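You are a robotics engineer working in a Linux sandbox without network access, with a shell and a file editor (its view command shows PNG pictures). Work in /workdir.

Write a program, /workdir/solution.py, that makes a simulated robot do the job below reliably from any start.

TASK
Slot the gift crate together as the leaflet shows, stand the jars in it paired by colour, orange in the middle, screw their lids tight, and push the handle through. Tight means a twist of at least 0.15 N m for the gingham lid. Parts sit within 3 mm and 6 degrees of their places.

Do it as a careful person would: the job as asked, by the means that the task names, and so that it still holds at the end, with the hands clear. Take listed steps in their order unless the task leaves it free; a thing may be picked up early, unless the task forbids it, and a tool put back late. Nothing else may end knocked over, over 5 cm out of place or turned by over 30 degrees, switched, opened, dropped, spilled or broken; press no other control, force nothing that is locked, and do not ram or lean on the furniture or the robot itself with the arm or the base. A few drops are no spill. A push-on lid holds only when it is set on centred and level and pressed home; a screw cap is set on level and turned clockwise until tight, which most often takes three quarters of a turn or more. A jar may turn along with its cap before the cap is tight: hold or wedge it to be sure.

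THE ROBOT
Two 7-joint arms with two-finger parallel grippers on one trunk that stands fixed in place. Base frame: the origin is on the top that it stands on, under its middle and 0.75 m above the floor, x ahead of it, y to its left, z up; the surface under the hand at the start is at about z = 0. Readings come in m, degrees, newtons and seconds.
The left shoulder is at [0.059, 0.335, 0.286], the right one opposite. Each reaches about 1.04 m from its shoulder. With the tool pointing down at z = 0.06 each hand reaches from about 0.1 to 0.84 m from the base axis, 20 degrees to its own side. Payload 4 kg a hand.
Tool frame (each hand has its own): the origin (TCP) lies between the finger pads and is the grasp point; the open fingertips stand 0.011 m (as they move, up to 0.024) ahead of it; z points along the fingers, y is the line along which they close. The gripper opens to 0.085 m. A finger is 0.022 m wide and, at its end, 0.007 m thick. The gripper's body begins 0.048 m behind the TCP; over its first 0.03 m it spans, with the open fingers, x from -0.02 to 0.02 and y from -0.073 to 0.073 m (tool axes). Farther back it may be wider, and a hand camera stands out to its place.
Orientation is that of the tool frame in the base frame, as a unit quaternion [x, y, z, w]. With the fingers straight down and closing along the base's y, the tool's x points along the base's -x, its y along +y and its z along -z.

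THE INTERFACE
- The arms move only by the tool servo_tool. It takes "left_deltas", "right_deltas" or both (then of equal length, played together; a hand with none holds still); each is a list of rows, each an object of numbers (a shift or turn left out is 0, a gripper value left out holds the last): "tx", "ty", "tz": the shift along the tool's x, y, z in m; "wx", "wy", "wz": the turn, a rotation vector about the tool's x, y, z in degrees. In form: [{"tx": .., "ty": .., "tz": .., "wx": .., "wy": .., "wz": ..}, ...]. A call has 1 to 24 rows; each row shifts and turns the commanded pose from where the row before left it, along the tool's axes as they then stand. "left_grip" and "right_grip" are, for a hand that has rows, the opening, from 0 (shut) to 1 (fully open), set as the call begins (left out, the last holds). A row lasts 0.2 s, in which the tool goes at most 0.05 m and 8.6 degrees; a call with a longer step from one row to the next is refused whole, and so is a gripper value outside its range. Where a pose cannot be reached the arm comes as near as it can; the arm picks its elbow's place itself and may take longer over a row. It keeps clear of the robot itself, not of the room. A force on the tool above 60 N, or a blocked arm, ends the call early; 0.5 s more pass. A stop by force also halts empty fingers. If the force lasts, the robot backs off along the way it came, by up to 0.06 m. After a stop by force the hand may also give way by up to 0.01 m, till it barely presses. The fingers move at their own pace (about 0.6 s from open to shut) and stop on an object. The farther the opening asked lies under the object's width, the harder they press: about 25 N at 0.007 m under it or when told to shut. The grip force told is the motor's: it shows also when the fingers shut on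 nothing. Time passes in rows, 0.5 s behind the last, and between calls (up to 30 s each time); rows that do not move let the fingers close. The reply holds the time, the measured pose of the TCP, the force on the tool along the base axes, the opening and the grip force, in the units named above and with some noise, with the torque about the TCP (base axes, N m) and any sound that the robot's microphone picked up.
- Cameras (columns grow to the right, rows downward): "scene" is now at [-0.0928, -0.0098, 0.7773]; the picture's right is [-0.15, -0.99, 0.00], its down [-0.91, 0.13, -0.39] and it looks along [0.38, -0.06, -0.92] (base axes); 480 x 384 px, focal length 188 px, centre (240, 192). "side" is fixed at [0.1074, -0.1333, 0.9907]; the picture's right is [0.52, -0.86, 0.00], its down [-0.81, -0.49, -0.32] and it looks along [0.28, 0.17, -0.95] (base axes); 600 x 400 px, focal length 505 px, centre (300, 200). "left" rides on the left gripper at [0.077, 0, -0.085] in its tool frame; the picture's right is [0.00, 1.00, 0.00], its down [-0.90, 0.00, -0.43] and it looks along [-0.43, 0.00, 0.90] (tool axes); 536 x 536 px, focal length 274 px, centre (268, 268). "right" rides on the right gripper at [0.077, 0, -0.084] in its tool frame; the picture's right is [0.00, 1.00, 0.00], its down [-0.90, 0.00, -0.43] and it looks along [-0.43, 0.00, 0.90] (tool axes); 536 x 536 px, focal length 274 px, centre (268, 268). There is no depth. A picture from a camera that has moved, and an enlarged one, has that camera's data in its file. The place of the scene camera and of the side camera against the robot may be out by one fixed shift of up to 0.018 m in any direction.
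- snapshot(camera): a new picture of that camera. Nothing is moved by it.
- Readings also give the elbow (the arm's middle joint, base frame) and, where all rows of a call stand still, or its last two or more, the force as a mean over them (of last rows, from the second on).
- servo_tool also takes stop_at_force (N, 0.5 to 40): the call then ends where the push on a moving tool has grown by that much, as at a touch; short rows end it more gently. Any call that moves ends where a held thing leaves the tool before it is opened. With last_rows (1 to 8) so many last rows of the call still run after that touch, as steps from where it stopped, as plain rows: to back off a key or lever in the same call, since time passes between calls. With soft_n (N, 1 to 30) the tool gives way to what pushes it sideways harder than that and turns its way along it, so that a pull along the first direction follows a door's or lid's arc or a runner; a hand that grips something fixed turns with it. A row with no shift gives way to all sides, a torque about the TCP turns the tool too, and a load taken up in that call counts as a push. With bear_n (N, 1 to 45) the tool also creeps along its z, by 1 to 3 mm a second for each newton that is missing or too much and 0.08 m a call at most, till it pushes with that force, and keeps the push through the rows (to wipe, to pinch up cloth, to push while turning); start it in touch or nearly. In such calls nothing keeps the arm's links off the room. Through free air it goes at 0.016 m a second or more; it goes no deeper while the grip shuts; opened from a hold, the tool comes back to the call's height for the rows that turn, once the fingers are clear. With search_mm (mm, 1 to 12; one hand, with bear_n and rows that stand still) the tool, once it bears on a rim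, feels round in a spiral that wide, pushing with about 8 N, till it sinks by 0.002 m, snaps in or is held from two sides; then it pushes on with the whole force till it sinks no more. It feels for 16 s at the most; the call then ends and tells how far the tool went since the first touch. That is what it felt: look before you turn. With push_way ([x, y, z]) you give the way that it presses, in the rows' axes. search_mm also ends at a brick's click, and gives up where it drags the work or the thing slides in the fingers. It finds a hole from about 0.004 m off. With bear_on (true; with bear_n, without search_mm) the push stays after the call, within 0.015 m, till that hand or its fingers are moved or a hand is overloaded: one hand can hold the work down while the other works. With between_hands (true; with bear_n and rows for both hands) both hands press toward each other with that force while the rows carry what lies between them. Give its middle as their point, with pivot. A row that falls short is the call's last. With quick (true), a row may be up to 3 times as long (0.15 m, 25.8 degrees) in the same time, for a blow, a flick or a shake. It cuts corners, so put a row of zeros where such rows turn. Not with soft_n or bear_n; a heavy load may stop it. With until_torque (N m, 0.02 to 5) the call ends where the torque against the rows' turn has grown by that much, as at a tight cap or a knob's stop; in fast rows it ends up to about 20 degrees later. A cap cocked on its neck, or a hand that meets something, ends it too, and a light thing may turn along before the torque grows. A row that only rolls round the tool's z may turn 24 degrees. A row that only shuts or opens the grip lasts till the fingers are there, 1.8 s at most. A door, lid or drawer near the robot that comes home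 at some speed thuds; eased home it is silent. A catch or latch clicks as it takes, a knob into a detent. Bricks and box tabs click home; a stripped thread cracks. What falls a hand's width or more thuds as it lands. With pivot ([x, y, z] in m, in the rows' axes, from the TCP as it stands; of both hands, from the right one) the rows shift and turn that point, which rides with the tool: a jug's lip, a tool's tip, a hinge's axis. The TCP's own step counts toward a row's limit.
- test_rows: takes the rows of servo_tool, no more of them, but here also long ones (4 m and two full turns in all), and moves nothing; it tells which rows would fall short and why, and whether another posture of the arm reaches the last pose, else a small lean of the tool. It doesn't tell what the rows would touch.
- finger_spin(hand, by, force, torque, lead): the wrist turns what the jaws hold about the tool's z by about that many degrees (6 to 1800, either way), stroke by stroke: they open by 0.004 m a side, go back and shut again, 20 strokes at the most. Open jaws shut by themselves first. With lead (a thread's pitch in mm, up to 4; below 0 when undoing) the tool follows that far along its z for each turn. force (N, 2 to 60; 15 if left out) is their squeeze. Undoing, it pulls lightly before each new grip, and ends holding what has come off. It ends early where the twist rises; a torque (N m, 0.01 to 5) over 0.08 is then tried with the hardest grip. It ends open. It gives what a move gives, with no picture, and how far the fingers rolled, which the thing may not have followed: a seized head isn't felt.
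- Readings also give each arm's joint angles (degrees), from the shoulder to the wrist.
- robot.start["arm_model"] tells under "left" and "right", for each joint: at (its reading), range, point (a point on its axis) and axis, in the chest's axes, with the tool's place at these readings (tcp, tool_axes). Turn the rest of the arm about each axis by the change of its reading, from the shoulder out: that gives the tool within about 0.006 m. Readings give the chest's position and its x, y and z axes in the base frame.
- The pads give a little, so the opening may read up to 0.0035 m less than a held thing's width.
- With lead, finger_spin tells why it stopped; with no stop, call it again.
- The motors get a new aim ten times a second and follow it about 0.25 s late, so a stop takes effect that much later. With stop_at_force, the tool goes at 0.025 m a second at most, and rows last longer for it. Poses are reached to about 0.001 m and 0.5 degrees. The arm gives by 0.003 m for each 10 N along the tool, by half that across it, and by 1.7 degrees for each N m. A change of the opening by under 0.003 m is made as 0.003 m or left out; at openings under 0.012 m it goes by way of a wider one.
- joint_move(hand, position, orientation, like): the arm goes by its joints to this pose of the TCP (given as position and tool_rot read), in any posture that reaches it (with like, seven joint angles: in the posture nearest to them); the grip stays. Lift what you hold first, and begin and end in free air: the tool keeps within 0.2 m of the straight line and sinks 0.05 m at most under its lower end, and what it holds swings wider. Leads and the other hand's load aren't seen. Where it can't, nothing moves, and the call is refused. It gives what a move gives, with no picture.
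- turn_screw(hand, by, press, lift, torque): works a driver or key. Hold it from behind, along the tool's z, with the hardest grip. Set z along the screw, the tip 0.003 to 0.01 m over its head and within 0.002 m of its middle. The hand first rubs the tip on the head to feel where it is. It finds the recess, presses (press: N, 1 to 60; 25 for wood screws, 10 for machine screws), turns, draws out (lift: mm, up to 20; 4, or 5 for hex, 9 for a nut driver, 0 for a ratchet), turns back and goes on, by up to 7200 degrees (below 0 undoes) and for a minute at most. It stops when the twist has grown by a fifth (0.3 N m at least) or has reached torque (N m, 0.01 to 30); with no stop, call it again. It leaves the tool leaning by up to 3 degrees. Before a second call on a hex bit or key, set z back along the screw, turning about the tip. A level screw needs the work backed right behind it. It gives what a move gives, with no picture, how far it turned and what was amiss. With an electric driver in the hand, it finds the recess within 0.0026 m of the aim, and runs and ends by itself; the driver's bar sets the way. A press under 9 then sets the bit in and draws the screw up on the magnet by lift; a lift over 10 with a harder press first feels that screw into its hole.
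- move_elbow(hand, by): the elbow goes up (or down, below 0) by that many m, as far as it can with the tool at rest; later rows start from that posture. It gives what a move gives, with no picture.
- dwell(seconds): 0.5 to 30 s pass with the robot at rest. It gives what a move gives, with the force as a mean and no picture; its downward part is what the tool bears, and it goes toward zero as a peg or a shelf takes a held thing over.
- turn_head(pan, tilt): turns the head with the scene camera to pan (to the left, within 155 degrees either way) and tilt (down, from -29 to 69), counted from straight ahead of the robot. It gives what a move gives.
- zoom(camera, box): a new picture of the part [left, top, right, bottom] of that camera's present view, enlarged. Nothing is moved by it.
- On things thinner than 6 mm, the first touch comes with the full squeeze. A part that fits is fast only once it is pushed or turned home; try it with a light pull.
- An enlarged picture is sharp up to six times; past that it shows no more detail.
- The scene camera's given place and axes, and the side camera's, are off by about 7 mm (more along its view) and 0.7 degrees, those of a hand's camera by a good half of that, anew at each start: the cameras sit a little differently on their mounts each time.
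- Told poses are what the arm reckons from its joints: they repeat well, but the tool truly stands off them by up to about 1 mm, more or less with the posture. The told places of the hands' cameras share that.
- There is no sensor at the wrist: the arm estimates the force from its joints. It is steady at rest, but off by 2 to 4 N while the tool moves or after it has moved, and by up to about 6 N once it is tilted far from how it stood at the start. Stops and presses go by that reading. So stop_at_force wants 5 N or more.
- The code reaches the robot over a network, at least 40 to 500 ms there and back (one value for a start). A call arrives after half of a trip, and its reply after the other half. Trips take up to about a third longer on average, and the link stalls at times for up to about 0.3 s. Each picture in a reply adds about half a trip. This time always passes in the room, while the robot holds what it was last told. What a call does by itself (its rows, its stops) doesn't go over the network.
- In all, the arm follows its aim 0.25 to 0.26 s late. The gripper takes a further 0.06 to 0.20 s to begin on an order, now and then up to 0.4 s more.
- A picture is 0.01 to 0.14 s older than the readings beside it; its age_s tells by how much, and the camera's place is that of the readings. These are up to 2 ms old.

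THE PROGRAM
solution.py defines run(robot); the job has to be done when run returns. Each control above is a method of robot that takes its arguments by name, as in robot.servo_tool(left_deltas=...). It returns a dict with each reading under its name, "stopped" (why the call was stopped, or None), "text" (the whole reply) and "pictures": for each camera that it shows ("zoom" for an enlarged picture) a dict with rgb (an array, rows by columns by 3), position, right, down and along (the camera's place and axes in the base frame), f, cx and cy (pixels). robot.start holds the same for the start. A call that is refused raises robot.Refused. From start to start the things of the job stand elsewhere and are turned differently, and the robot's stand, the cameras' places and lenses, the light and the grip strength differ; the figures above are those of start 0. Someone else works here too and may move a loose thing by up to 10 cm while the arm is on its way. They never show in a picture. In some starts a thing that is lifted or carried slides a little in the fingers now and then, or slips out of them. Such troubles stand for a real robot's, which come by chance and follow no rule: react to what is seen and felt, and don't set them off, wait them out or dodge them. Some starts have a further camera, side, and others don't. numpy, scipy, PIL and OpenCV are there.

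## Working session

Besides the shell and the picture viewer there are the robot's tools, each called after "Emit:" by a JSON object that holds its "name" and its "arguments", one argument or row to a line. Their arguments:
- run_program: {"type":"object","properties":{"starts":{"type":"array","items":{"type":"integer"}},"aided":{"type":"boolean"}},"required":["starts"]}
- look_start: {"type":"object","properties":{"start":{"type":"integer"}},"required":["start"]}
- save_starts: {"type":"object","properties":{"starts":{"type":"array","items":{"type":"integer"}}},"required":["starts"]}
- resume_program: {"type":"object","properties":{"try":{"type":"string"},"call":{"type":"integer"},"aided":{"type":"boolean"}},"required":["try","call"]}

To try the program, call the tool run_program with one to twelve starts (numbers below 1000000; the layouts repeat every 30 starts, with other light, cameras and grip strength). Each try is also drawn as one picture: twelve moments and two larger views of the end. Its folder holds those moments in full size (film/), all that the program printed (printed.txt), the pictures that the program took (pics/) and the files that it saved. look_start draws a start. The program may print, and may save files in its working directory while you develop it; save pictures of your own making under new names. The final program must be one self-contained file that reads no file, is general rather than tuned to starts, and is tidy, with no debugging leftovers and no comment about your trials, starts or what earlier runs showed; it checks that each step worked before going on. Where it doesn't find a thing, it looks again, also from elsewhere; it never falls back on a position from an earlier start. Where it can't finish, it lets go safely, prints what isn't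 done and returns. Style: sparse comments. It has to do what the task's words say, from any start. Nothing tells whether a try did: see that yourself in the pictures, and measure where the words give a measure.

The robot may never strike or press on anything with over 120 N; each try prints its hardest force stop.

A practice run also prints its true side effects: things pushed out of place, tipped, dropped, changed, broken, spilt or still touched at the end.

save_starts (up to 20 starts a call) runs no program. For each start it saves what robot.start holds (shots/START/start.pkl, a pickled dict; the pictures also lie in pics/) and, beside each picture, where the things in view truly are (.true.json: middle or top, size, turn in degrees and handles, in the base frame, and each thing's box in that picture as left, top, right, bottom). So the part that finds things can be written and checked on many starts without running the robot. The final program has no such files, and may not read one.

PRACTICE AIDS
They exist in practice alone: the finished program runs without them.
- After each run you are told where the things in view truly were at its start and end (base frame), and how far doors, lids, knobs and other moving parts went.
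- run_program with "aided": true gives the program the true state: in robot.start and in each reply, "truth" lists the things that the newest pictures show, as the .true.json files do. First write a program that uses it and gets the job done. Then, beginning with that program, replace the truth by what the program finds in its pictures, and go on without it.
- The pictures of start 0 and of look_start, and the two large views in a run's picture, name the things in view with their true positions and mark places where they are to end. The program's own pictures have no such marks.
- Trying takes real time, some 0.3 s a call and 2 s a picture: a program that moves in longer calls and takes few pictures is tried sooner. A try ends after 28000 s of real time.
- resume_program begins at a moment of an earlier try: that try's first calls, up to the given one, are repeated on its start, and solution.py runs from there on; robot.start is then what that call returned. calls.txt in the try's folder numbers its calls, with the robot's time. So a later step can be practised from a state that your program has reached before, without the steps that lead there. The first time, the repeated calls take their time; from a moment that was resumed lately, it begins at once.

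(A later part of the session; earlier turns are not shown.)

```bash
cd /workdir && cat src/b_fit.py; cat tools/off.py tools/show.py
```

```text
# ---------------------------------------------------------------- pictures and model fitting

class Mount:
    """How a hand camera truly sits, relative to where it is told to be, and its white balance."""

    def __init__(self):
        self.error, self.gain = np.eye(4), np.ones(3, np.float32)


def camera_pose(picture):
    axes = np.array([picture['right'], picture['down'], picture['along']], float).T
    return pose(picture['position'], Rotation.from_matrix(axes).as_matrix())


class View:
    def __init__(self, picture, mount, tool, opening, blockers=()):
        self.rgb = np.ascontiguousarray(picture['rgb'][..., :3])
        self.told = camera_pose(picture)
        self.f, self.centre = picture['f'], np.array([picture['cx'], picture['cy']]) - 0.5
        self.size = np.array(self.rgb.shape[1::-1])
        self.mount, self.tool, self.opening, self.blockers = mount, tool, opening, blockers

    @property
    def frame(self):
        return self.told @ self.mount.error

    @property
    def eye(self):
        return self.frame[:3, 3]

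    def move(self, T):
        """Correct the place that the picture was taken from."""
        self.told, self.tool = T @ self.told, T @ self.tool

    def project(self, points):
        local = apply(inverse(self.frame), points)
        return self.centre + self.f * local[..., :2] / np.maximum(local[..., 2:], 1e-3)

    def on_level(self, pixels, z):
        rays = np.insert((np.asarray(pixels, float) - self.centre) / self.f, 2, 1, axis=-1) @ self.frame[:3, :3].T
        return self.eye + rays * (z - self.eye[2]) / np.minimum(rays[..., 2:], -1e-3)

    def sees(self, points, others=(), border=4):
        pixels = self.project(points)
        seen = ((pixels > border) & (pixels < self.size - 1 - border)).all(1)
        solids = [(fingers(self.opening), self.tool, 0.8 * MM)] + [(s, T, 1.5 * MM) for s, T in self.blockers]
        for solid, T, grow in solids + [(s, T, -0.2 * MM) for s, T in others]:
            if seen.any():
                back = inverse(T)
                seen[seen] = ~solid.hides(apply(back, points[seen]), apply(back, self.eye), grow)
        return seen

    @cached_property
    def uncovered(self):
        """1 where the picture shows the room rather than the gripper."""
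        mask = np.zeros(self.rgb.shape[:2], np.uint8)
        mask[2:-2, 2:-2] = 1
        for piece in fingers(self.opening).pieces:
            cv2.fillConvexPoly(mask, cv2.convexHull(self.project(apply(self.tool, piece)).astype(np.int32)), 0)
        return cv2.erode(mask, np.ones((9, 9)))

    def sharpness(self, points):
        """Pixels to the millimetre on a level surface at these points."""
        sight = self.eye - points
        return self.f * MM * np.maximum(sight[..., 2], 0) / (sight ** 2).sum(-1)

    def layer(self, tint):
        return tinted(self, tint, *self.mount.gain)


@lru_cache(12)
def tinted(view, tint, *gain):
    return tint(view.rgb.astype(np.float32) * np.float32(gain)).astype(np.float32).reshape(*view.rgb.shape[:2], -1)


def sample(image, pixels):
    maps = pixels.reshape(len(pixels), -1, 2).astype(np.float32)
    values = cv2.remap(image, maps, None, cv2.INTER_LINEAR, borderMode=cv2.BORDER_REPLICATE)
    return values.reshape(*pixels.shape[:-1], -1)


def find_edges(view, model, T, reach, others=()):
    """Match the model's visible edges to the picture within reach pixels."""
    points, halves, sign, group = model.edges(view, T)
    if len(points):
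        along = (view.project(points + halves) - view.project(points - halves)) / 2
        keep = view.sees(points, others) & (np.linalg.norm(along, axis=1) > 0.5)
        points, along, sign, group = points[keep], along[keep], sign[keep], group[keep]
    if not len(points):
        return None
    pixels = view.project(points)
    normal = unit(along[:, ::-1] * [1, -1])
    steps = np.arange(-np.ceil(reach * 2) - 2, np.ceil(reach * 2) + 3) / 2
    grid = (pixels[:, None, None] + steps[:, None, None] * normal[:, None, None]
            + np.linspace(-1, 1, 5)[:, None] * along[:, None, None])
    profile = sample(view.layer(model.tint), grid).mean(2)
    slope = profile[:, 2:] - profile[:, :-2]
    strength = np.where(sign[:, None] == 0, np.linalg.norm(slope, axis=2), slope[..., 0] * sign[:, None])
    left, middle, right = strength[:, :-2], strength[:, 1:-1], strength[:, 2:]
    offsets = steps[2:-2]
    merit = np.where((middle >= left) & (middle > right), np.sqrt(np.maximum(middle, 0)), 0)
    best = np.argmax(merit * np.exp(-0.7 * (offsets / reach) ** 2), axis=1)
    rows = np.arange(len(points))
    a, b, c = left[rows, best], middle[rows, best], right[rows, best]
    shift = offsets[best] + 0.25 * np.clip((a - c) / np.minimum(a - 2 * b + c, -1e-6), -1, 1)
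    weight = np.clip((merit[rows, best] ** 2 - 0.7) / 2.5, 0, 1)
    return dict(points=points, normal=normal, target=pixels + shift[:, None] * normal, shift=shift, weight=weight,
                group=group, brighter=np.tanh(slope[rows, best + 1, 0] / 4))


def fit(model, T, views, free, reach=(6, 4, 2.5, 1.5, 1.5), others=(), axes=np.eye(3), mount=None):
    """Refine a pose on edges. free: expected error along and about the axes, in mm and degrees.

    Bright faces bloom into dark ones by some part of a pixel, which is fitted along, as is the seat of a given mount.
    Returns the pose and the share of edges that agree with it."""
    sigma = np.maximum(np.r_[np.array(free[:3]) * MM, np.radians(free[3:]), 0.6], 1e-7)
    if mount:
        sigma = np.r_[sigma, [5 * MM] * 3, [0.01] * 3]
    start, T, bloom = T, T.copy(), 0.0
    for pixels in reach:
        found = [(view, find_edges(view, model, T, pixels, others)) for view in views]
        found = [(view, e, apply(inverse(T), e['points'])) for view, e in found if e]
        if not found:
            return T, 0.0
        for _ in range(3):
            state = np.r_[(T[:3, 3] - start[:3, 3]) @ axes, spin_of(T[:3, :3] @ start[:3, :3].T) @ axes, bloom]
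            if mount:
                state = np.r_[state, mount.error[:3, 3], spin_of(mount.error[:3, :3])]
            normal, push = np.diag(sigma ** -2), -state / sigma ** 2
            for view, e, local in found:
                frame, points = view.frame, apply(T, local)
                seen = apply(inverse(frame), points)
                miss = ((view.project(points) - e['target']) * e['normal']).sum(1) - bloom * e['brighter']
                pull = np.c_[e['normal'], -(e['normal'] * seen[:, :2]).sum(1) / seen[:, 2]] * view.f / seen[:, 2:]
                world = pull @ frame[:3, :3].T
                J = np.c_[world @ axes, np.cross(points - T[:3, 3], world) @ axes, -e['brighter']]
                if mount:
                    J = np.c_[J, -pull, -np.cross(seen, pull)]
                weight = e['weight'] / (1 + (miss / (0.3 * pixels)) ** 2) ** 2 / (0.4 * pixels) ** 2
                normal, push = normal + J.T @ (J * weight[:, None]), push - J.T @ (miss * weight)
            step = np.linalg.solve(normal, push)
            T, bloom = pose(T[:3, 3] + axes @ step[:3], spin(axes @ step[3:6]) @ T[:3, :3]), bloom + step[6]
            if mount:
                mount.error = mount.error @ pose(step[7:10], spin(step[10:]))
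    return T, agreement(model, T, views, others)


def best_fit(model, T, views, free, others=(), axes=np.eye(3), enough=0.8):
    """A fit that also tries poses round about as long as the agreement is less than enough."""
    def fit_from(start):
        return fit(model, start, views, free, (5, 4, 3, 2, 1.5, 1.5), others, axes)

    best = fit_from(T)
    nudges = [(k, sign * free[k]) for k in range(6) for sign in (-1, 1) if free[k] > 1.5]
    for _ in range(3):
        if best[1] >= enough or not nudges:
            break
        better = max((fit_from(shifted(best[0], axes[:, k] * size * MM) if k < 3 else
                               shifted(best[0], 0, spin(axes[:, k - 3] * np.radians(size)))) for k, size in nudges),
                     key=lambda found: found[1])
        if better[1] < best[1] + 0.02:
            break
        best = better
    return best


def agreement(model, T, views, others=()):
    """How well the pictures bear out the model's edges, 0 to 1. Every group of edges has a say."""
    found = [e for e in (find_edges(view, model, T, 2.0, others) for view in views) if e]
    if not found:
        return 0.0
    marks = np.concatenate([e['weight'] * np.exp(-0.5 * e['shift'] ** 2) for e in found])
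    groups = np.concatenate([e['group'] for e in found])
    means = [(marks[groups == g].sum() + 0.5) / (np.sum(groups == g) + 1) for g in np.unique(groups)]
    return np.exp(np.mean(np.log(means))) * min(1, len(marks) / 12)


def weave(view, T, others=()):
    """How far the checks on a lid are turned against its pose, within a quarter turn."""
    grid = np.mgrid[-16:17, -16:17].reshape(2, -1).T * MM
    grid = np.insert(grid[np.hypot(*grid.T) < 16.5 * MM], 2, LID.height / 2, axis=1)
    grid = grid[view.sees(apply(T, grid), others)]
    if len(grid) < 200 or unit(view.eye - T[:3, 3]) @ T[:3, 2] < 0.35:
        return None
    values = sample(view.layer(redness), view.project(apply(T, grid)))[:, 0]
    along = grid @ ring(1, 0, 240)[:120].T
    waves = [np.abs((values - values.mean()) @ np.exp(2j * np.pi * along / period)) for period in np.arange(5.6, 7.5, 0.3) * MM]
    return wrap(1.5 * np.argmax(np.reshape(np.max(waves, axis=0), (2, 60)).prod(0)), 90)


def fit_checks(T, views, free, others=(), axes=np.eye(3), turns=(0, 90, 180, 270)):
    """Fit a lid by its checks, which may lie four ways round unless its turn is known."""
    yaw = next((yaw for yaw in (weave(view, T, others) for view in views) if yaw is not None), None)
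    if yaw is None:
        return T, 0.0
    return max((fit(GINGHAM, T @ pose(R=rot('z', yaw + turn)), views, free, (5, 4, 3, 2, 1.5, 1.5), others, axes)
                for turn in turns), key=lambda found: found[1])
import sys,time; sys.path.insert(0,'tools'); sys.path.insert(0,'.')
import solution as S, det, dev, pickle, numpy as np
from solution import *
from dev import draw, draw_solid, mont, load, truth
S.trace=lambda *a: print(*map(S.fmt,a))
for name in ('View','Mount'): setattr(dev,name,getattr(S,name))
for n in ('find_base','calibrate','Room'): setattr(det,n,getattr(S,n))
class Rb: pass
def survey_job(s):
    views,room=det.setup(f'runs/012_start{s}')
    rb=Rb(); rb.start=pickle.load(open(f'shots/{s%30}/start.pkl','rb'))
    job=Job(rb); job.room=room
    for a in job.arms: a.stance=a.park; a.tool=frame_of(a.park)
    return job,views
def replay(run):
    d=pickle.load(open(run+'/looks.pkl','rb')); mounts={}
    for n,(e,g) in d['mounts'].items(): mounts[n]=S.Mount(); mounts[n].error,mounts[n].gain=e,g
    import glob; out=[]
    files={n:sorted(f for f in glob.glob(f'{run}/pics/*_{n}.png') if not f.endswith(f'/000_{n}.png')) for n in mounts}
    for n in files: files[n].sort(key=lambda f:int(f.split('/')[-1].split('_')[0]))
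    for n in files:
        k=sum(l['arm']==n for l in d['looks']); files[n]=files[n][len(files[n])-k:] if 'end real' in open(run+'/log.txt').read() else files[n]
    for l in d['looks']:
        f=files[l['arm']].pop(0)
        v=S.View(load(f),mounts[l['arm']],l['tool'],l['opening'],[(hand(l['other'][0]),l['other'][1])]); v.info=l; v.file=f; v.call=l['call']; out.append(v)
    return out
class R(Room):
    def __init__(s,d,state=None):
        s.frame=d['frame']; s.things=[]
        if state:
            st=pickle.load(open(state,'rb')); s.__dict__.update(st['rest'])
            s.fixtures=[Thing(Solid(p),T) for p,T in st['fixtures']]; s.leaflet=s.fixtures[2] if len(s.fixtures)>2 else None
        for name,T,score,jam,seat in d['things']:
            t=Thing(S.MODELS[name],T,score); t.jam,t.seat=jam,seat; s.things.append(t)
from PIL import Image
def crop(v,centre,half=45,k=5,marks=()):
    c=np.round(v.project(np.asarray(centre))).astype(int); im=cv2.copyMakeBorder(v.rgb.astype(np.uint8),300,300,300,300,0)
    im=cv2.resize(im[300+c[1]-half:300+c[1]+half,300+c[0]-half:300+c[0]+half],None,fx=k,fy=k,interpolation=cv2.INTER_CUBIC)
    for pts,col in marks:
        for p in (v.project(pts)-c+half+0.5)*k-0.5: cv2.circle(im,(int(round(p[0])),int(round(p[1]))),1,col,-1)
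    return im
def sheet(ims,n=4,path='v/m.png'):
    ims=list(ims); ims+=[ims[0]*0]*(-len(ims)%n)
    Image.fromarray(np.vstack([np.hstack(ims[i:i+n]) for i in range(0,len(ims),n)])).save(path)
def job_at(run, call, state=None):
    """A job with the room as it was at the last look up to this call."""
    import glob
    vs=replay(run); v=[v for v in vs if v.call<=call][-1]
    rb=Rb(); rb.start=pickle.load(open('shots/0/start.pkl','rb'))
    job=Job(rb); job.room=R(v.info['things'], state or run+'/state0.pkl')
    for a in job.arms:
        a.stance=a.park; a.tool=frame_of(a.park); a.mount=next(w.mount for w in vs if w.info['arm']==a.name)
        if a.name==v.info['arm']:
            a.tool=v.tool; a.opening=v.opening; a.stance=a.stance_for(v.tool)
            if v.info['held']:
                a.in_hand=v.info['held'][1]; a.held=min(job.room.things,key=lambda t:np.linalg.norm(t.place-(v.tool@a.in_hand)[:3,3]))
        else: a.opening,a.tool=v.info['other']; a.stance=a.stance_for(a.tool)
    return job,[w for w in vs if w.call<=call]
from off import *
ims=[]
for spec in sys.argv[3:]:
    run,calls,place=spec.split(':'); vs=replay('runs/'+run); calls=list(map(int,calls.split(','))); place=np.array(list(map(float,place.split(','))))/1000
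    for c in calls:
        v=[v for v in vs if v.call<=c][-1]; h=int(sys.argv[1])
        im=crop(v,place,h,120/h).copy(); im=cv2.resize(im,(240,240)); cv2.putText(im,'%s %d'%(run[-3:],v.call),(4,16),0,0.55,(255,255,0),2); ims.append(im)
sheet(ims,int(sys.argv[2]))
```

```bash
cd /workdir && sed -n 1,40p src/a_geom.py; grep -n "^class \|^def " src/a_geom.py; sed -n '/^class Jar/,$p' src/a_geom.py | head -230
```

```text
from contextlib import suppress
from functools import cached_property, lru_cache
from itertools import product

import cv2
import numpy as np
from scipy.optimize import least_squares
from scipy.spatial import ConvexHull
from scipy.spatial.transform import Rotation

MM = 1e-3
DOWN = np.diag([-1.0, 1.0, -1.0])
UP = np.array([0.0, 0.0, 1.0])
MAT = 9 * MM
LEAD, THREAD, TIGHT = 4.5 * MM, 180, 0.15
LID_WIDTH, LID_RELEASE = 42 * MM, 48 * MM
SURE = 0.55


class Trouble(Exception):
    pass


# ---------------------------------------------------------------- geometry

def rot(axis, degrees):
    R, angle, k = np.eye(3), np.radians(degrees), 'xyz'.index(axis)
    R[k - 2, k - 2] = R[k - 1, k - 1] = np.cos(angle)
    R[k - 1, k - 2], R[k - 2, k - 1] = np.sin(angle), -np.sin(angle)
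    return R


def spin(vector):
    return Rotation.from_rotvec(vector).as_matrix()


def spin_of(R):
    return Rotation.from_matrix(R).as_rotvec()


20:class Trouble(Exception):
26:def rot(axis, degrees):
33:def spin(vector):
37:def spin_of(R):
41:def pose(p=(0, 0, 0), R=np.eye(3)):
47:def inverse(T):
51:def apply(T, points):
55:def unit(v):
59:def wrap(angle, period=360.0):
63:def heading(v):
67:def angle_between(a, b):
71:def swing(a, b):
76:def facing(yaw, lean_x=0.0, lean_y=0.0):
80:def frame_of(stance):
84:def angles_of(R, near):
89:def apart(A, B):
95:def close_to(A, B, distance, degrees):
99:def shifted(T, shift, R=np.eye(3)):
104:def x_up(T):
109:class Solid:
143:def gap(a, A, b, B, within):
158:def extrude(polygon, thickness):
162:def box(x, y, z):
166:def panel(x0, x1, z0, z1, top=0.0, bottom=0.0):
172:def both_sides(polygon):
176:def ring(radius, z, count=32):
181:def rounded_square(half, corner, z, count=32):
187:class Plate(Solid):
245:def stubs(a, b, sign, group, sides=(UP, UP)):
255:def loop(points, sign, group, way, radial=0):
261:def checks(size, radius, z):
269:class Round(Solid):
296:class Jar(Round):
320:def shade(rgb):
325:def doubled(lab):
332:def redness(rgb):
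337:def rosiness(rgb):
345:def reddish(rgb):
349:def chequered(rgb):
354:def hue_mask(low, high, saturation, value=(0.1, 2.0)):
388:def linkage(opening):
394:def tip_reach(opening):
398:def bar(a, b, radius, half_width):
404:def gripper_at(millimetres, whole):
422:def fingers(opening):
427:def hand(opening):
class Jar(Round):
    """Clear glass. From above it shows by the top of the jam, from elsewhere also by the jam's outline and the labels."""

    def __init__(self):
        neck, shoulder, foot = ring(16.55, 21.4, 24), rounded_square(20.5, 7, 10), rounded_square(20.5, 7, -21.5)
        body = np.vstack([rounded_square(22, 7.5, z, 16) for z in (-26, 11)] + [ring(18, 16, 16)])
        super().__init__('jar', [body, np.vstack([ring(18, 16, 16), ring(18, 26, 16)])], shade, 0,
                         [loop(neck, 0, 0, UP), loop(shoulder, 0, 1, UP), loop(foot, 0, 3, -UP)], folds=4)
        self.jam = np.vstack([neck, shoulder, foot]) * MM
        self.collar = Solid([np.vstack([ring(18.5, 14, 16), ring(18.5, 20, 16)]) * MM])
        label = box((22,), (-12, 12), (-8, 4))[[0, 1, 3, 2]]
        self.labels = np.vstack([loop(label @ R.T, 0, 2, R[:, 0]) for R in self.turns])

    def lines(self, view, T, eye):
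        rows = self.showing(self.marks, eye)
        if unit(eye)[2] > 0:
            rows = rows[~self.collar.hides(rows[:, :3], eye, 0)]
        if unit(eye)[2] > 0.6:
            return rows
        a, b = self.silhouette(view, T, self.jam)
        real = (a[:, 2] > 15) == (b[:, 2] > 15)
        return np.vstack([rows, self.showing(self.labels, eye), stubs(a[real], b[real], 0, 5)])


def shade(rgb):
    lab = cv2.cvtColor(cv2.GaussianBlur(rgb, (0, 0), 0.6) / 255, cv2.COLOR_RGB2Lab)
    return lab * np.float32([1.0, 1.3, 1.3])


def doubled(lab):
    """Edge strength as a vector at twice the angle of the step, so that both senses add up."""
    gx, gy = cv2.Sobel(lab, -1, 0, 1, scale=0.25), cv2.Sobel(lab, -1, 1, 0, scale=0.25)
    xx, yy, xy = (cv2.transform(p, np.ones((1, 3))) for p in (gx * gx, gy * gy, gx * gy))
    return np.dstack([xx - yy, 2 * xy]) / (xx + yy + 30)[..., None]


def redness(rgb):
    r, g, b = cv2.split(cv2.GaussianBlur(rgb, (0, 0), 0.6))
    return 0.15 * np.maximum((r - g) - 1.2 * np.abs(g - b), -20)


def rosiness(rgb):
    """Red against white, with faint detail lifted, as under a glare."""
    r, g, _ = cv2.split(cv2.GaussianBlur(rgb, (0, 0), 0.6))
    rosy = 45 * (r - g) / (r + g + 20)
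    detail = rosy - cv2.GaussianBlur(rosy, (0, 0), 3)
    return rosy + detail * np.clip(4 / (cv2.GaussianBlur(np.abs(detail), (0, 0), 2) + 0.01) - 1, 0, 8)


def reddish(rgb):
    return cv2.morphologyEx(np.clip(redness(rgb), 0, 1), cv2.MORPH_CLOSE, np.ones((5, 5)))


def chequered(rgb):
    green = rgb[..., 1]
    return cv2.GaussianBlur(np.abs(green - cv2.GaussianBlur(green, (0, 0), 2)), (0, 0), 1.5) > 7


def hue_mask(low, high, saturation, value=(0.1, 2.0)):
    def mask(rgb):
        h, s, v = cv2.split(cv2.cvtColor(cv2.GaussianBlur(rgb, (0, 0), 0.8) / 255, cv2.COLOR_RGB2HSV))
        return ((h - low) % 360 <= high - low) & (s >= saturation[0]) & (s < saturation[1]) & (v > value[0]) & (v < value[1])
    return mask


GREEN, BLUE, FELT = hue_mask(65, 165, (0.1, 0.55)), hue_mask(175, 240, (0.1, 0.7)), hue_mask(175, 240, (0.2, 0.7))
WHITE, VIVID = hue_mask(0, 360, (0, 0.17), (0.45, 2.0)), hue_mask(0, 360, (0.6, 2))
JAMS = {'cherry': hue_mask(-20, 12, (0.5, 2)), 'apricot': hue_mask(14, 45, (0.35, 2)), 'grape': hue_mask(245, 320, (0.3, 2))}

END = Plate('end', [panel(-20, 20, 0, 11, bottom=1.5), panel(-70, 70, 11, 30),
                    *both_sides(panel(60.5, 70, 30, 49, top=1.5)),
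                    [(-51.5, 30), (51.5, 30), (51.5, 49), (17.3, 104), (-17.3, 104), (-51.5, 49)],
                    [(-17.3, 104), (17.3, 104), (16, 118.7), (11, 124.2), (4, 126), (-4, 126), (-11, 124.2), (-16, 118.7)]],
            hole=(111, 6.5))
SIDE = Plate('side', [panel(-98, 98, 19, 38), panel(-79.5, 79.5, 0, 19, bottom=1.5),
                      *both_sides(panel(88.5, 98, 0, 19, bottom=1.5))])
LONG = Plate('long divider', [panel(-79, 79, 0, 15), panel(-23.5, 23.5, 15, 30, top=1.5),
                              *both_sides(panel(32.5, 79, 15, 30, top=1.5))])
SHORT = Plate('short divider', [panel(-51, 51, 15, 30), *both_sides(panel(4.5, 51, 0, 15, bottom=1.5))])
BASE = Plate('base', [panel(-79.5, 79.5, -70, 70), *both_sides(panel(88.5, 100, -70, 70)),
                      *both_sides(panel(79.5, 88.5, 20.5, 70)), *both_sides(panel(79.5, 88.5, -70, -20.5))], 12.0)

JAR = Jar()
LID = Round('lid', [np.vstack([ring(21.3, -5.5, 24), ring(21.3, 3.7, 24), ring(20, 5.5, 24)])], redness, 1,
            [loop(ring(19.65, 5.5, 24), -1, 0, UP, 1)], folds=24)
HOLLOW = Round('lid', [LID.corners / MM], shade, 0, [loop(ring(18.8, -5.5, 24), 0, 0, -UP, -1), loop(ring(21.4, -5.5, 24), 0, 1, -UP, 1)])
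GINGHAM = Round('lid', [LID.corners / MM], rosiness, 1, checks(3.25, 18, 5.5))
HANDLE = Round('handle', [np.vstack([ring(r, z * s, 16) for r, z in ((6, 98.5), (5, 99.5)) for s in (-1, 1)])], shade)


# ---------------------------------------------------------------- gripper

def linkage(opening):
    """The finger's joint (y, z in mm, tool frame) for an opening in m."""
    y = opening / 2 / MM + 7.6
    return y, -77.0 + np.sqrt(57.15 ** 2 - (y - 12.7) ** 2)


def tip_reach(opening):
    return (linkage(opening)[1] + 44.6) * MM


def bar(a, b, radius, half_width):
    disc = ring(radius, 0, 8)[:, :2]
    return np.array([(x, y, z) for x in (-half_width, half_width) for y, z in np.vstack([disc + a, disc + b])])


@lru_cache(None)
def gripper_at(millimetres, whole):
    inner = millimetres / 2
    y, z = linkage(millimetres * MM)
    tip = z + 44.6
    swing = np.arcsin((y - 12.7) / 57.15)
    knuckle = np.array([30.6, -82.5]) + 31.7 * np.array([np.sin(swing + 0.97), np.cos(swing + 0.97)])
    outer = np.array([y + 17.7, z - 6.2])
    finger = [box((-11, 11), (inner, inner + 6.5), (tip - 37.5, tip)),
              box((-7.5, 7.5), (inner + 6.5, inner + 12.8), (z, tip - 6.3)),
              bar((y, z), outer, 6.2, 13.5), bar(outer, knuckle, 6.2, 13.5), bar(knuckle, (30.6, -82.5), 7, 6),
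              bar((y, z), (12.7, -77), 6.2, 13.5), bar((0.7 * y + 3.8, 0.7 * z - 23), (12.7, -77), 6.2, 19.5)]
    palm = np.vstack([box((-15, 15), (-21, 21), (-47, -48)), box((-15, 15), (-42, 42), (-78, -100))])
    behind = [np.vstack([ring(39, -95, 12), ring(39, -150, 12)]), np.vstack([ring(52, -150, 12), ring(52, -340, 12)]),
              box((-56, -29), (-13, 13), (-135, -79)), box((60, 96), (-15, 15), (-116, -79)),
              box((35, 70), (-8, 8), (-122, -98)), box((0, 75), (-48, 48), (-182, -150))]
    return Solid([p * MM for p in finger + [p * [1, -1, 1] for p in finger] + [palm] + behind * whole])


def fingers(opening):
    """The part of a hand that its own camera sees."""
    return gripper_at(round(opening / MM), False)


def hand(opening):
    return gripper_at(round(opening / MM), True)
```

```bash
cd /workdir && cat src/d_arm.py; cat src/z_debug.py
```

```text
# ---------------------------------------------------------------- arms

class Arm:
    """One arm with its camera. A stance is the tool's x, y, z, its yaw (unwrapped) and its lean about the base's x and y."""

    def __init__(self, robot, name):
        self.robot, self.name = robot, name
        self.side = 1 if name == 'left' else -1
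        self.shoulder = np.array([0.059, 0.335 * self.side, 0.286])
        self.park = np.array([0.47, 0.43 * self.side, 0.33, 110 * self.side, 0, 0])
        self.mount, self.other, self.looks, self.asked = Mount(), None, 0, 0.085
        self.held = self.grasp = self.in_hand = None
        self.read(robot.start)
        self.stance = self.measured(heading(self.tool[:3, 3] - self.shoulder) + self.side * (160 - self.joints[6]))
        self.camera = inverse(self.tool) @ camera_pose(robot.start['pictures'][name])

    def read(self, reply):
        self.opening, self.twist = reply[self.name + '_opening'], reply[self.name + '_torque'][2]
        self.joints = np.array(reply[self.name + '_joint angles'])
        self.stands_at(pose(reply[self.name + '_position'], Rotation.from_quat(reply[self.name + '_tool_rot']).as_matrix()))

    def stands_at(self, tool):
        self.tool = tool
        if self.held:
            self.held.T = tool @ self.in_hand

    def measured(self, yaw):
        return np.r_[self.tool[:3, 3], angles_of(self.tool[:3, :3], yaw)]

    def parked(self):
        return np.abs(self.stance[:3] - self.park[:3]).max() < 0.01

    def wound_up(self, goal):
        """True when the shoulder's joints are turned the wrong way round, or the wrist's are for an upright goal."""
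        return self.joints[1] < 0 and abs(self.joints[0]) > 100 or self.joints[5] < 0 and np.hypot(*goal[4:]) < 30

    def unwind(self):
        """From the parking place, stand the upper arm upright and turn the joints back."""
        stance = np.r_[self.shoulder[:2] + [0.32, 0], 0.3, self.park[3:]] if self.joints[1] < 0 else self.park
        self.attempt(stance)
        self.raise_elbow()
        trace('unwind', self.name, self.joints)  # dbg
        if self.tool[2, 3] > 0.25:
            with suppress(self.robot.Refused):
                self.read(self.robot.joint_move(hand=self.name, position=stance[:3].tolist(), like=[0, 0, 0, 100, 0, 70, 70],
                                                orientation=Rotation.from_matrix(facing(*stance[3:])).as_quat().tolist()))
                self.stance = stance
        trace('unwound', self.name, self.joints)  # dbg

    def raise_elbow(self):
        self.read(self.robot.move_elbow(hand=self.name, by=0.2))

    def holds(self):
        return self.held is not None and abs(self.opening - self.grasp.width) < 4 * MM

    def yaw_room(self, stance):
        """Degrees left to the nearer end of the wrist's range."""
        return 155 - abs(self.side * (stance[3] - heading(stance[:3] - self.shoulder)) - 160)

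    def wrist(self, stance):
        """Where the wrist is, seen from the shoulder."""
        return stance[:3] - 0.31 * facing(*stance[3:])[:, 2] - self.shoulder

    def cramped(self, stance):
        """True where the elbow is at its limit, or so nearly over the shoulder that the joints there may swing round."""
        wrist = self.wrist(stance)
        span = np.linalg.norm(wrist)
        return span < 0.255 or angle_between(wrist, UP) - np.degrees(np.arccos(min((span ** 2 + 0.0786) / (0.842 * span), 1))) < 7

    def eased(self, stance):
        """A stance moved out from the shoulder till the arm has room."""
        while self.cramped(stance):
            stance = stance + np.r_[unit(self.wrist(stance)[:2]) * 0.005, 0, 0, 0, 0]
        return stance

    def reaches(self, stance, margin=0.012):
        wrist = self.wrist(stance)
        return (self.yaw_room(stance) >= 0 and np.hypot(*wrist[:2]) > 0.18 + margin and 0.255 + margin < np.linalg.norm(wrist) < 0.7
                and np.hypot(*(stance[:2] - self.other.shoulder[:2])) > 0.2 + 3 * margin)

    def stance_for(self, T):
        return np.r_[T[:3, 3], angles_of(T[:3, :3], heading(T[:3, 3] - self.shoulder) + self.side * 160)]

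    def aim(self, target, distance, yaw, pitch=0.0, high=15.0):
        """The stance that shows the target so many degrees above the picture's middle."""
        R = rot('z', yaw) @ rot('y', pitch) @ DOWN
        camera = pose(R=R) @ self.camera
        return self.stance_for(pose(target - camera[:3, :3] @ rot('x', high)[:, 2] * distance - camera[:3, 3], R))

    def arc(self, start, goal):
        """Stances from start to goal on a curve round the shoulder, a row apart."""
        a, b = ([np.hypot(*(s[:2] - self.shoulder[:2])), heading(s[:3] - self.shoulder), *s[2:]] for s in (start, goal))
        count = max(np.linalg.norm(goal[:3] - start[:3]) / 0.03, np.abs(goal[3:] - start[3:]).sum() / 8)
        return [np.r_[self.shoulder[:2] + s[0] * rot('z', s[1])[:2, 0], s[2:]] for s in np.linspace(a, b, int(count) + 2)[1:]]

    def line(self, goals, step, turn):
        """Stances from the present one through the goals, no farther apart than a step and a turn."""
        path = [self.stance]
        for goal in goals:
            change = goal - path[-1]
            count = int(np.ceil(max(np.linalg.norm(change[:3]) / step, np.abs(change[3:]).sum() / turn, 1)))
            path += list(np.linspace(path[-1], goal, count + 1)[1:])
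        return path

    def rows(self, goals, step, turn):
        path = self.line(goals, step, turn)
        steps = [inverse(frame_of(a)) @ frame_of(b) for a, b in zip(path, path[1:])]
        return path, [dict(zip(('tx', 'ty', 'tz', 'wx', 'wy', 'wz'), map(float, [*T[:3, 3], *np.degrees(spin_of(T[:3, :3]))])))
                      for T in steps]

    def can_follow(self, goals):
        try:
            reply = self.robot.test_rows(**{self.name + '_deltas': self.rows(goals[::-1 - len(goals) // 12][::-1], 0.3, 60)[1]})
        except self.robot.Refused:
            return False
        trace('test', self.name, reply['text'][:300]) if 'fall short' in reply['text'] else 0  # dbg
        return 'fall short' not in reply['text']

    def attempt(self, *goals, opening=None, step=0.04, turn=8.4, **options):
        """Go through the stances in straight lines; a repeated stance is a pause. Returns why it ended early, or None."""
        path, rows = self.rows(goals or [self.stance], step, turn)
        if opening is not None:
            self.asked, options[self.name + '_grip'] = opening, float(np.clip(opening / 0.085, 0, 1))
        for first in range(0, len(rows), 24):
            reply = self.robot.servo_tool(**{self.name + '_deltas': rows[first:first + 24]}, **options)
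            self.read(reply)
            why = reply['stopped'] or ('out of reach' if 'out of reach' in reply['text'] else None)
            heard(reply, why)  # dbg
            if why:
                part = path[first:first + 25]
                line = np.vstack([np.linspace(a, b, 20) for a, b in zip(part, part[1:])])
                nearest = min(line, key=lambda stance: np.hypot(*np.multiply(apart(frame_of(stance), self.tool), (1, MM))))
                self.stance = nearest if "row's line" in why else self.measured(nearest[3])
                return why
        self.stance = path[-1]
        drift(self, path, options)  # dbg
        if not close_to(frame_of(self.stance), self.tool, 4.5 * MM, 2) and not self.held:
            trace('off', self.name, apart(frame_of(self.stance), self.tool))  # dbg
            self.stance = self.measured(self.stance[3])
        return None

    def move(self, *goals, **options):
        self.check(self.attempt(*goals, **options))

    def check(self, why):
        if why:
            raise Trouble(f'the {self.name} arm was stopped: {why}')
        if self.held and not self.holds():
            raise Trouble(f'the {self.held.model.name} slipped out')

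    def feel(self, *goals, force=7.0):
        """Go slowly till something is touched; True if so."""
        why = self.attempt(*goals, goals[-1], step=0.005, turn=3, stop_at_force=force)
        self.check(None)
        return why is not None

    def backed(self, distance, stance=None):
        """A stance drawn back along the fingers."""
        stance = self.stance if stance is None else stance
        return stance - np.r_[facing(*stance[3:])[:, 2] * distance, 0, 0, 0]

    def shut(self):
        self.move(self.stance, self.stance, opening=0)

    def let_go(self, opening):
        self.held = None
        self.move(self.stance, self.stance, opening=opening)

    def look(self, free=True):
        """Take a picture. Its camera pose also tells where the tool stands, and in free air where it was sent."""
        reply = self.robot.snapshot(camera=self.name)
        picture = reply['pictures'][self.name]
        if free:
            self.looks += 1
            change = inverse(self.tool @ self.camera) @ camera_pose(picture)
            self.camera = self.camera @ pose(change[:3, 3] / self.looks, spin(spin_of(change[:3, :3]) / self.looks))
        self.stands_at(camera_pose(picture) @ inverse(self.camera))
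        if free:
            self.stance = (self.stance + self.measured(self.stance[3])) / 2
        view = View(picture, self.mount, self.tool, self.opening, [(hand(self.other.opening), self.other.tool)])
        looked(self, view, reply)  # dbg
        return view


import builtins, time, pickle, os, resource
cv2.setNumThreads(1)
np.set_printoptions(precision=4, suppress=True, linewidth=200)
STATE = dict(calls=0, truth=[], t=0, looks=[], t0=time.time(), job=None)
MODELS = {m.name: m for m in (BASE, END, SIDE, LONG, SHORT, JAR, LID, HANDLE)}
def fmt(a):
    if isinstance(a, (float, np.floating)): return '%.4g' % a
    if isinstance(a, np.ndarray) and a.shape == (4, 4): return '%s y%.2f' % ((a[:3, 3] * 1000).round(1), heading(a[:3, 0]))
    if isinstance(a, (tuple, list)): return '(' + ' '.join(map(fmt, a)) + ')'
    return str(a)
def trace(*a):
    with open('log.txt', 'a') as f: builtins.print('%d %.0f' % (STATE['calls'], STATE['t']), *map(fmt, a), file=f)
def heard(reply, why):
    sounds = [l for l in reply['text'].split('\n') if 'sound' in l or 'heard' in l or 'microphone' in l]
    if sounds or why: trace('  ..', (why or '')[:100], sounds or '', [l[:200] for l in reply['text'].split('\n') if 'out of reach' in l] or '')
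def drift(arm, path, options):
    with open('drift.txt', 'a') as f: builtins.print(STATE['calls'], arm.name[0], 'H' if arm.held else '-', len(path) - 1, '%.0f' % (1000 * np.linalg.norm(path[0][:3] - path[-1][:3])), list(options), ((arm.measured(arm.stance[3]) - arm.stance) * [1e3, 1e3, 1e3, 1, 1, 1]).round(1), arm.joints.round(), file=f)
def looked(arm, view, reply):
    drift(arm, [arm.stance], {'look': 1})
    STATE['looks'].append(dict(call=STATE['calls'], arm=arm.name, tool=view.tool, opening=view.opening, other=(arm.other.opening, arm.other.tool),
        held=arm.held and (arm.held.model.name, arm.in_hand), truth=reply.get('truth'), things=dump(STATE['job'].room) if STATE['job'].room else None))
def dump(room):
    return dict(frame=room.frame, things=[(t.model.name, t.T, t.score, t.jam, t.seat) for t in room.things])
def compare(tag, thing):
    c = [t for t in STATE['truth'] if thing.model.name in t['name']]
    if not c: return trace(tag, thing.model.name, thing.T, 'tilt %.1f' % angle_between(thing.T[:3, 2], UP))
    t = min(c, key=lambda t: np.linalg.norm(t['centre'] - thing.place))
    if np.linalg.norm(t['centre'] - thing.place) > 0.03: return trace(tag, thing.model.name, thing.T, 'tilt %.1f' % angle_between(thing.T[:3, 2], UP))
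    trace(tag, thing.model.name, 'err', ((thing.place - t['centre']) * 1000).round(1), 'true', np.array(t['centre']), 'yaw %.1f/%s' % (heading(thing.T[:3, 0]), t['yaw']), 'tilt %.1f/%s' % (angle_between(thing.T[:3, 2], UP), t.get('tilt')))
def save(job):
    pickle.dump(dict(drops=STATE.get('drops'), looks=STATE['looks'], mounts={a.name: (a.mount.error, a.mount.gain) for a in job.arms}), open('looks.pkl', 'wb'))
def checkpoint(job, step):
    r = job.room; k = job.steps.index(step) if step else len(job.steps)
    STATE['dropped'] = 0
    trace('=== step', k, step and step.name, 'real %.0f' % (time.time() - STATE['t0']))
    pickle.dump(dict(calls=STATE['calls'], room=dump(r), done=[s.thing and r.things.index(s.thing) for s in job.steps],
        rest={n: getattr(r, n) for n in ('centre', 'half', 'tray', 'tray_half')}, fixtures=[(f.model.pieces, f.T) for f in r.fixtures],
        arms=[(a.stance, a.mount.error, a.mount.gain, a.camera) for a in job.arms]), open('state%d.pkl' % k, 'wb'))
    save(job)
def restore(job):
    STATE['job'] = job
    if not RESUME: return False
    d = pickle.load(open(RESUME, 'rb')); STATE['calls'] = d['calls']
    r = job.room = Room.__new__(Room); r.__dict__.update(d['rest']); r.frame = d['room']['frame']; r.things = []
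    r.fixtures = [Thing(Solid(p), T) for p, T in d['fixtures']]; r.leaflet = r.fixtures[2] if len(r.fixtures) > 2 else None
    for name, T, score, jam, seat in d['room']['things']:
        t = Thing(MODELS[name], T, score); t.jam, t.seat = jam, seat; r.things.append(t)
    for s, k in zip(job.steps, d['done']): s.thing = k and r.things[k]; s.done = bool(k)
    for a, (stance, error, gain, camera) in zip(job.arms, d['arms']):
        a.stance, a.mount.error, a.mount.gain, a.camera, a.looks = stance, error, gain, camera, 1 if '016' in RESUME else 15
    return True
def finish(job):
    save(job); trace('=== end real %.0f' % (time.time() - STATE['t0']), 'cpu %.0f' % time.process_time(), 'MB', resource.getrusage(resource.RUSAGE_SELF).ru_maxrss // 1024)
def dropping(robot, k):
    """Test aid: open the fingers in mid carry now and then."""
    arm = next((a for a in STATE['job'].arms if a.held and a.name + '_deltas' in k), None) if STATE['job'] else None
    if arm is None or 'stop_at_force' in k or arm.name + '_grip' in k or arm.other.held: return None
    rng = STATE.setdefault('rng', np.random.default_rng(int(abs(robot.start['left_position'][0]) * 1e4) + SEED))
    if STATE.get('carry') is not arm.grasp or STATE.get('carried') is not arm.held or STATE.get('tries') != arm.held.tries:
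        STATE['carry'], STATE['carried'], STATE['tries'] = arm.grasp, arm.held, arm.held.tries
        chance = DROP.get(arm.held.model.name, 0) * STATE.get('armed', 1) * (STATE.get('dropped', 0) < 1)
        STATE['left'] = (rng.integers(3, 6) if rng.random() < 0.25 else rng.integers(6, 26)) if rng.random() < chance else 1e9
    rows = k[arm.name + '_deltas']
    if STATE['left'] > len(rows):
        STATE['left'] -= len(rows); return None
    n, key = max(int(STATE['left']), 1), arm.name + '_deltas'
    STATE['left'] = 1e9; STATE['calls'] += 3; STATE['dropped'] = STATE.get('dropped', 0) + 1
    lean = rng.normal(0, 3, 2) * (n > 2 or arm.held.place[2] > 0.09) * (not STATE['job'].room.threaded(arm.held))
    reply = robot.servo_tool(**{key: rows[:n] + [dict(wx=float(np.clip(lean[0], -5, 5)), wy=float(np.clip(lean[1], -5, 5)))] * (3 if n < 22 else 0)})
    arm.read(reply); trace('DROPPING', arm.held.model.name, arm.held.T, 'tilt %.0f' % angle_between(arm.held.T[:3, 2], UP))
    STATE.setdefault('drops', []).append(dict(call=STATE['calls'], name=arm.held.model.name, jam=arm.held.jam, T=arm.held.T))
    robot.servo_tool(**{key: (rows[n:n + 2] + [{}] * 4)[:4], arm.name + '_grip': float(min((arm.opening + 0.007) / 0.085, 1))})
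    reply = dict(robot.servo_tool(**{key: [{}] * 2, arm.name + '_grip': 0.0 if not STATE['job'].room.threaded(arm.held) else 0.3}))
    reply['stopped'] = 'the held thing left the tool (forced)'
    return reply
def gather(job):
    restore(job); job.get_bearings(); STATE['armed'] = 0
    built = [7, 7, 4, 2, 7, 0][int(abs(job.robot.start['left_position'][0]) * 1e4) % 6]
    order = job.steps[:built] + job.steps[built:7] + [job.steps[k] for k in (19, 7, 13, 9, 14, 11, 15, 8, 16, 10, 17)][:11 if built == 7 else 5]
    for k, step in enumerate(order):
        checkpoint(job, step); STATE['dropped'] = 0
        if k < built:
            job.carry_out(step); continue
        STATE['armed'] = 1
        try:
            arm = job.fetch(step, 0)
            for _ in range(3):
                job.travel(arm, arm.stance_for(pose([*(job.room.frame @ step.seat)[:2, 3], 0.2], arm.tool[:3, :3])))
                job.travel(arm, arm.park)
        except (Trouble, job.robot.Refused) as trouble:
            trace('TROUBLE', trouble); job.rise()
        if job.lost is not None:
            place, job.lost = job.lost, None
            try: job.look_about(place, 0, slanted=True)
            except Trouble as trouble: trace('TROUBLE', trouble); job.rise()
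    checkpoint(job, None)
class Spy:
    def __init__(self, robot):
        self.robot, self.start, self.Refused = robot, dict(robot.start), robot.Refused
        if RESUME: self.start['pictures'] = pickle.load(open('/workdir/shots/0/start.pkl', 'rb'))['pictures']
    def __getattr__(self, name):
        def call(**k):
            reply = dropping(self.robot, k) if name == 'servo_tool' and DROP else None
            if reply is None:
                STATE['calls'] += 1
                reply = getattr(self.robot, name)(**k)
            STATE['truth'] = reply.get('truth') or STATE['truth']; STATE['t'] = reply.get('time_s', STATE['t'])
            return reply
        return call
plain_run = run
def run(robot):
    if GATHER: Job.work = gather
    try:
        plain_run(Spy(robot))
    except Exception:
        import traceback; trace(traceback.format_exc()); save(STATE['job']); raise
```

```bash
cd /workdir && awk '/=== step 14/,/=== step 15/' runs/037_start131/log.txt | grep -v stock | cut -c1-170 | head -60; echo; awk '/=== step 13/,/=== step 14/' runs/037_start123/log.txt | grep -v stock | cut -c1-170 | head -60
```

```text
472 835 === step 14 cherry lid real 924
472 835 plan direct lid 41.35 right [   0.3614   -0.3306    0.0375 -180.1346   -0.        0.    ] 0.056
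476 847 seen lid [ 362.2 -330.3   14.5] y-0.26 tilt 0.0
476 847 plan direct lid 8.016 right [   0.3622   -0.3303    0.0375 -180.2644   -0.        0.    ] 0.056
479 853 seen lid [ 362.  -330.3   14.5] y-0.20 tilt 0.0
479 853 plan direct lid 8.016 right [   0.362    -0.3303    0.0375 -180.2009    0.        0.    ] 0.056
483 862 grip lid 0.0416 0.042
487 868 held before lid [313.7  44.2 162.6] y74.47 tilt 0.1
487 868 held 0.76 lid [314.   43.7 162.4] y74.60 tilt 0.3
487 868 crate 0.7982 [342.8   0.5   1.3] y-0.15
489 870 held before lid [315.   45.3 108. ] y75.13 tilt 0.1
489 870 held 0.78 lid [314.9  45.1 107.6] y75.02 tilt 0.3
489 870 crate 0.7952 [342.8   0.6   1.5] y-0.20
489 870 locate jar 0.8005
489 870 jar jar [313.5  56.   46.8] y0.55 tilt 0.2
491 875   .. stopped in row 10 (right hand): the force on the tool changed by as much as was asked; the commanded  
491 875 lowered 0 0 0.0007426
491 875 lowered lid [313.6  55.3  74. ] y74.66 tilt 0.4
495 879 crate 0.7834 [342.8   0.4   1.6] y-0.25
495 879 placed 0.77 lid [313.8  54.7  72.5] y74.75 tilt 0.6
495 879 spans left ((49 100) (253 262))
495 879 spans right ((-106 -82))
498 890 crate 0.6295 [341.7  -0.6   1.2] y-0.29
498 890 lid on 0.72 lid [312.8  55.9  72.5] y74.55 tilt 0.7
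498 890 locate jar 0.9053
498 890 jar skew 1.5 threaded 0.9 jar [312.8  55.6  47. ] y1.25 tilt 0.0
503 899 stroke -47 -47.5 46.9 0.0412 twist 0.13
503 899 stroke lid [312.8  55.9  72.9] y27.05 tilt 0.0
508 908 stroke -47 -46 92.9 0.0416 twist -0.03
508 908 stroke lid [312.8  55.9  72.4] y-18.95 tilt 0.0
513 917 stroke -47 -46 138.9 0.0424 twist 0.01
513 917 stroke lid [312.8  55.9  71.8] y-64.95 tilt 0.0
518 926 stroke -47 -46 184.9 0.0416 twist 0.22
518 926 stroke lid [312.8  55.9  71.3] y-110.95 tilt 0.0
523 933 stroke -14.1 -13.05 198 0.0424 twist 0.1
523 933 stroke lid [312.8  55.9  71.3] y-124.00 tilt 0.0
525 934 stroke -7 -8 206 0.0424 twist 0.16
525 934 stroke lid [312.8  55.9  71.3] y-132.00 tilt 0.0
526 936 twist 0.19
529 939 stroke -7 -3.5 209.5 0.0424 twist 0.24
529 939 stroke lid [312.8  55.9  71.3] y-135.50 tilt 0.0
530 941 twist 0.29
533 945 stroke 28.1 29.05 180.4 0.042 twist 0.02
533 945 stroke lid [312.8  55.9  71.3] y-106.45 tilt 0.0
536 948 crate 0.6188 [340.4  -0.3   1.5] y-0.26
536 948 lid on 0.73 lid [312.3  56.6  70.7] y-106.86 tilt 0.2
536 948 locate jar 0.9019
536 948 jar skew -0.0 threaded 180.8 jar [312.4  56.5  47.1] y-0.28 tilt 0.1
536 948 === step 15 apricot lid real 1038

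395 860 === step 13 cherry lid real 830
395 860 plan direct lid 5.18 right [   0.2073   -0.1071    0.0285 -224.0007    0.        0.    ] 0.056
398 869 seen lid [ 207.9 -106.3    5.5] y151.35 tilt 0.0
398 869 plan direct lid 5.18 right [   0.2079   -0.1063    0.0285 -223.6495    0.       -0.    ] 0.056
401 876 seen lid [ 207.8 -106.4    5.5] y151.19 tilt 0.0
401 876 plan direct lid 5.18 right [   0.2078   -0.1064    0.0285 -223.8091    0.       -0.    ] 0.056
405 888 grip lid 0.0416 0.042
409 896 held before lid [367.7  46.  163.7] y-60.11 tilt 0.2
409 896 held 0.79 lid [367.9  45.9 164.3] y-60.21 tilt 0.3
409 896 crate 0.8806 [340.4   0.4   0.9] y0.23
411 898 held before lid [368.2  45.  107.9] y-59.76 tilt 0.1
411 898 held 0.72 lid [368.3  44.8 107.7] y-59.77 tilt 0.3
411 898 crate 0.8329 [340.6   0.8   0.9] y0.26
411 898 locate jar 0.8226
411 898 jar jar [367.9  56.1  47. ] y-0.00 tilt 0.3
413 904   .. stopped in row 10 (right hand): the force on the tool changed by as much as was asked; the commanded  
413 904 lowered 0 0 0.0007681
413 904 lowered lid [367.7  56.5  74.2] y-59.75 tilt 0.3
417 908 crate 0.8725 [340.6   0.4   1.2] y0.27
417 908 placed 0.66 lid [367.8  56.   74.1] y-59.55 tilt 1.1
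417 908 spans left ((85 127) (265 268))
417 908 spans right ((-258 -234) (-96 -78))
420 921 crate 0.8849 [340.9   0.2  -0.1] y0.15
420 921 lid on 0.71 lid [368.   55.8  72.2] y-60.01 tilt 0.5
420 921 locate jar 0.9175
420 921 jar skew -1.0 threaded -0.4 jar [368.2  55.7  47.1] y-0.82 tilt 0.1
425 932 stroke -38 -38.5 39.11 0.0413 twist 0.1
425 932 stroke lid [368.   55.8  73.1] y-98.51 tilt 0.1
430 942 stroke -38 -37 76.11 0.0413 twist 0.05
430 942 stroke lid [368.   55.8  72.6] y-135.51 tilt 0.1
435 952 stroke -38 -38.5 114.6 0.0413 twist 0.13
435 952 stroke lid [368.   55.8  72.1] y-174.01 tilt 0.1
440 961 stroke -38 -38.5 153.1 0.0422 twist -0.07
440 961 stroke lid [368.   55.8  71.7] y147.49 tilt 0.1
445 971 stroke -38 -37 190.1 0.0419 twist 0.01
445 971 stroke lid [368.   55.8  71.3] y110.49 tilt 0.1
450 979 stroke -8.885 -8.943 199.1 0.0416 twist 0.1
450 979 stroke lid [368.   55.8  71.3] y101.55 tilt 0.1
452 982 stroke -7 -8 207.1 0.0416 twist 0.1
452 982 stroke lid [368.   55.8  71.3] y93.55 tilt 0.1
453 984 twist 0.1
456 988 stroke -7 -3.5 210.6 0.0413 twist 0.15
456 988 stroke lid [368.   55.8  71.3] y90.05 tilt 0.1
457 991 twist 0.22
460 995 stroke -7 -2 212.6 0.0413 twist 0.34
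460 995 stroke lid [368.   55.8  71.3] y88.05 tilt 0.1
461 997 twist 0.3
464 1002 stroke 29.89 32.94 179.6 0.0413 twist -0.07
464 1002 stroke lid [368.   55.8  71.3] y120.99 tilt 0.1
467 1006 crate 0.6931 [341.    0.5   0.3] y-0.26
467 1006 lid on 0.72 lid [368.3  55.9  69.4] y120.57 tilt 0.4
467 1006 locate jar 0.9252
467 1006 jar skew -0.0 threaded 179.6 jar [368.3  55.7  46.9] y-0.29 tilt 0.2
467 1006 === step 14 cherry lid real 978
```

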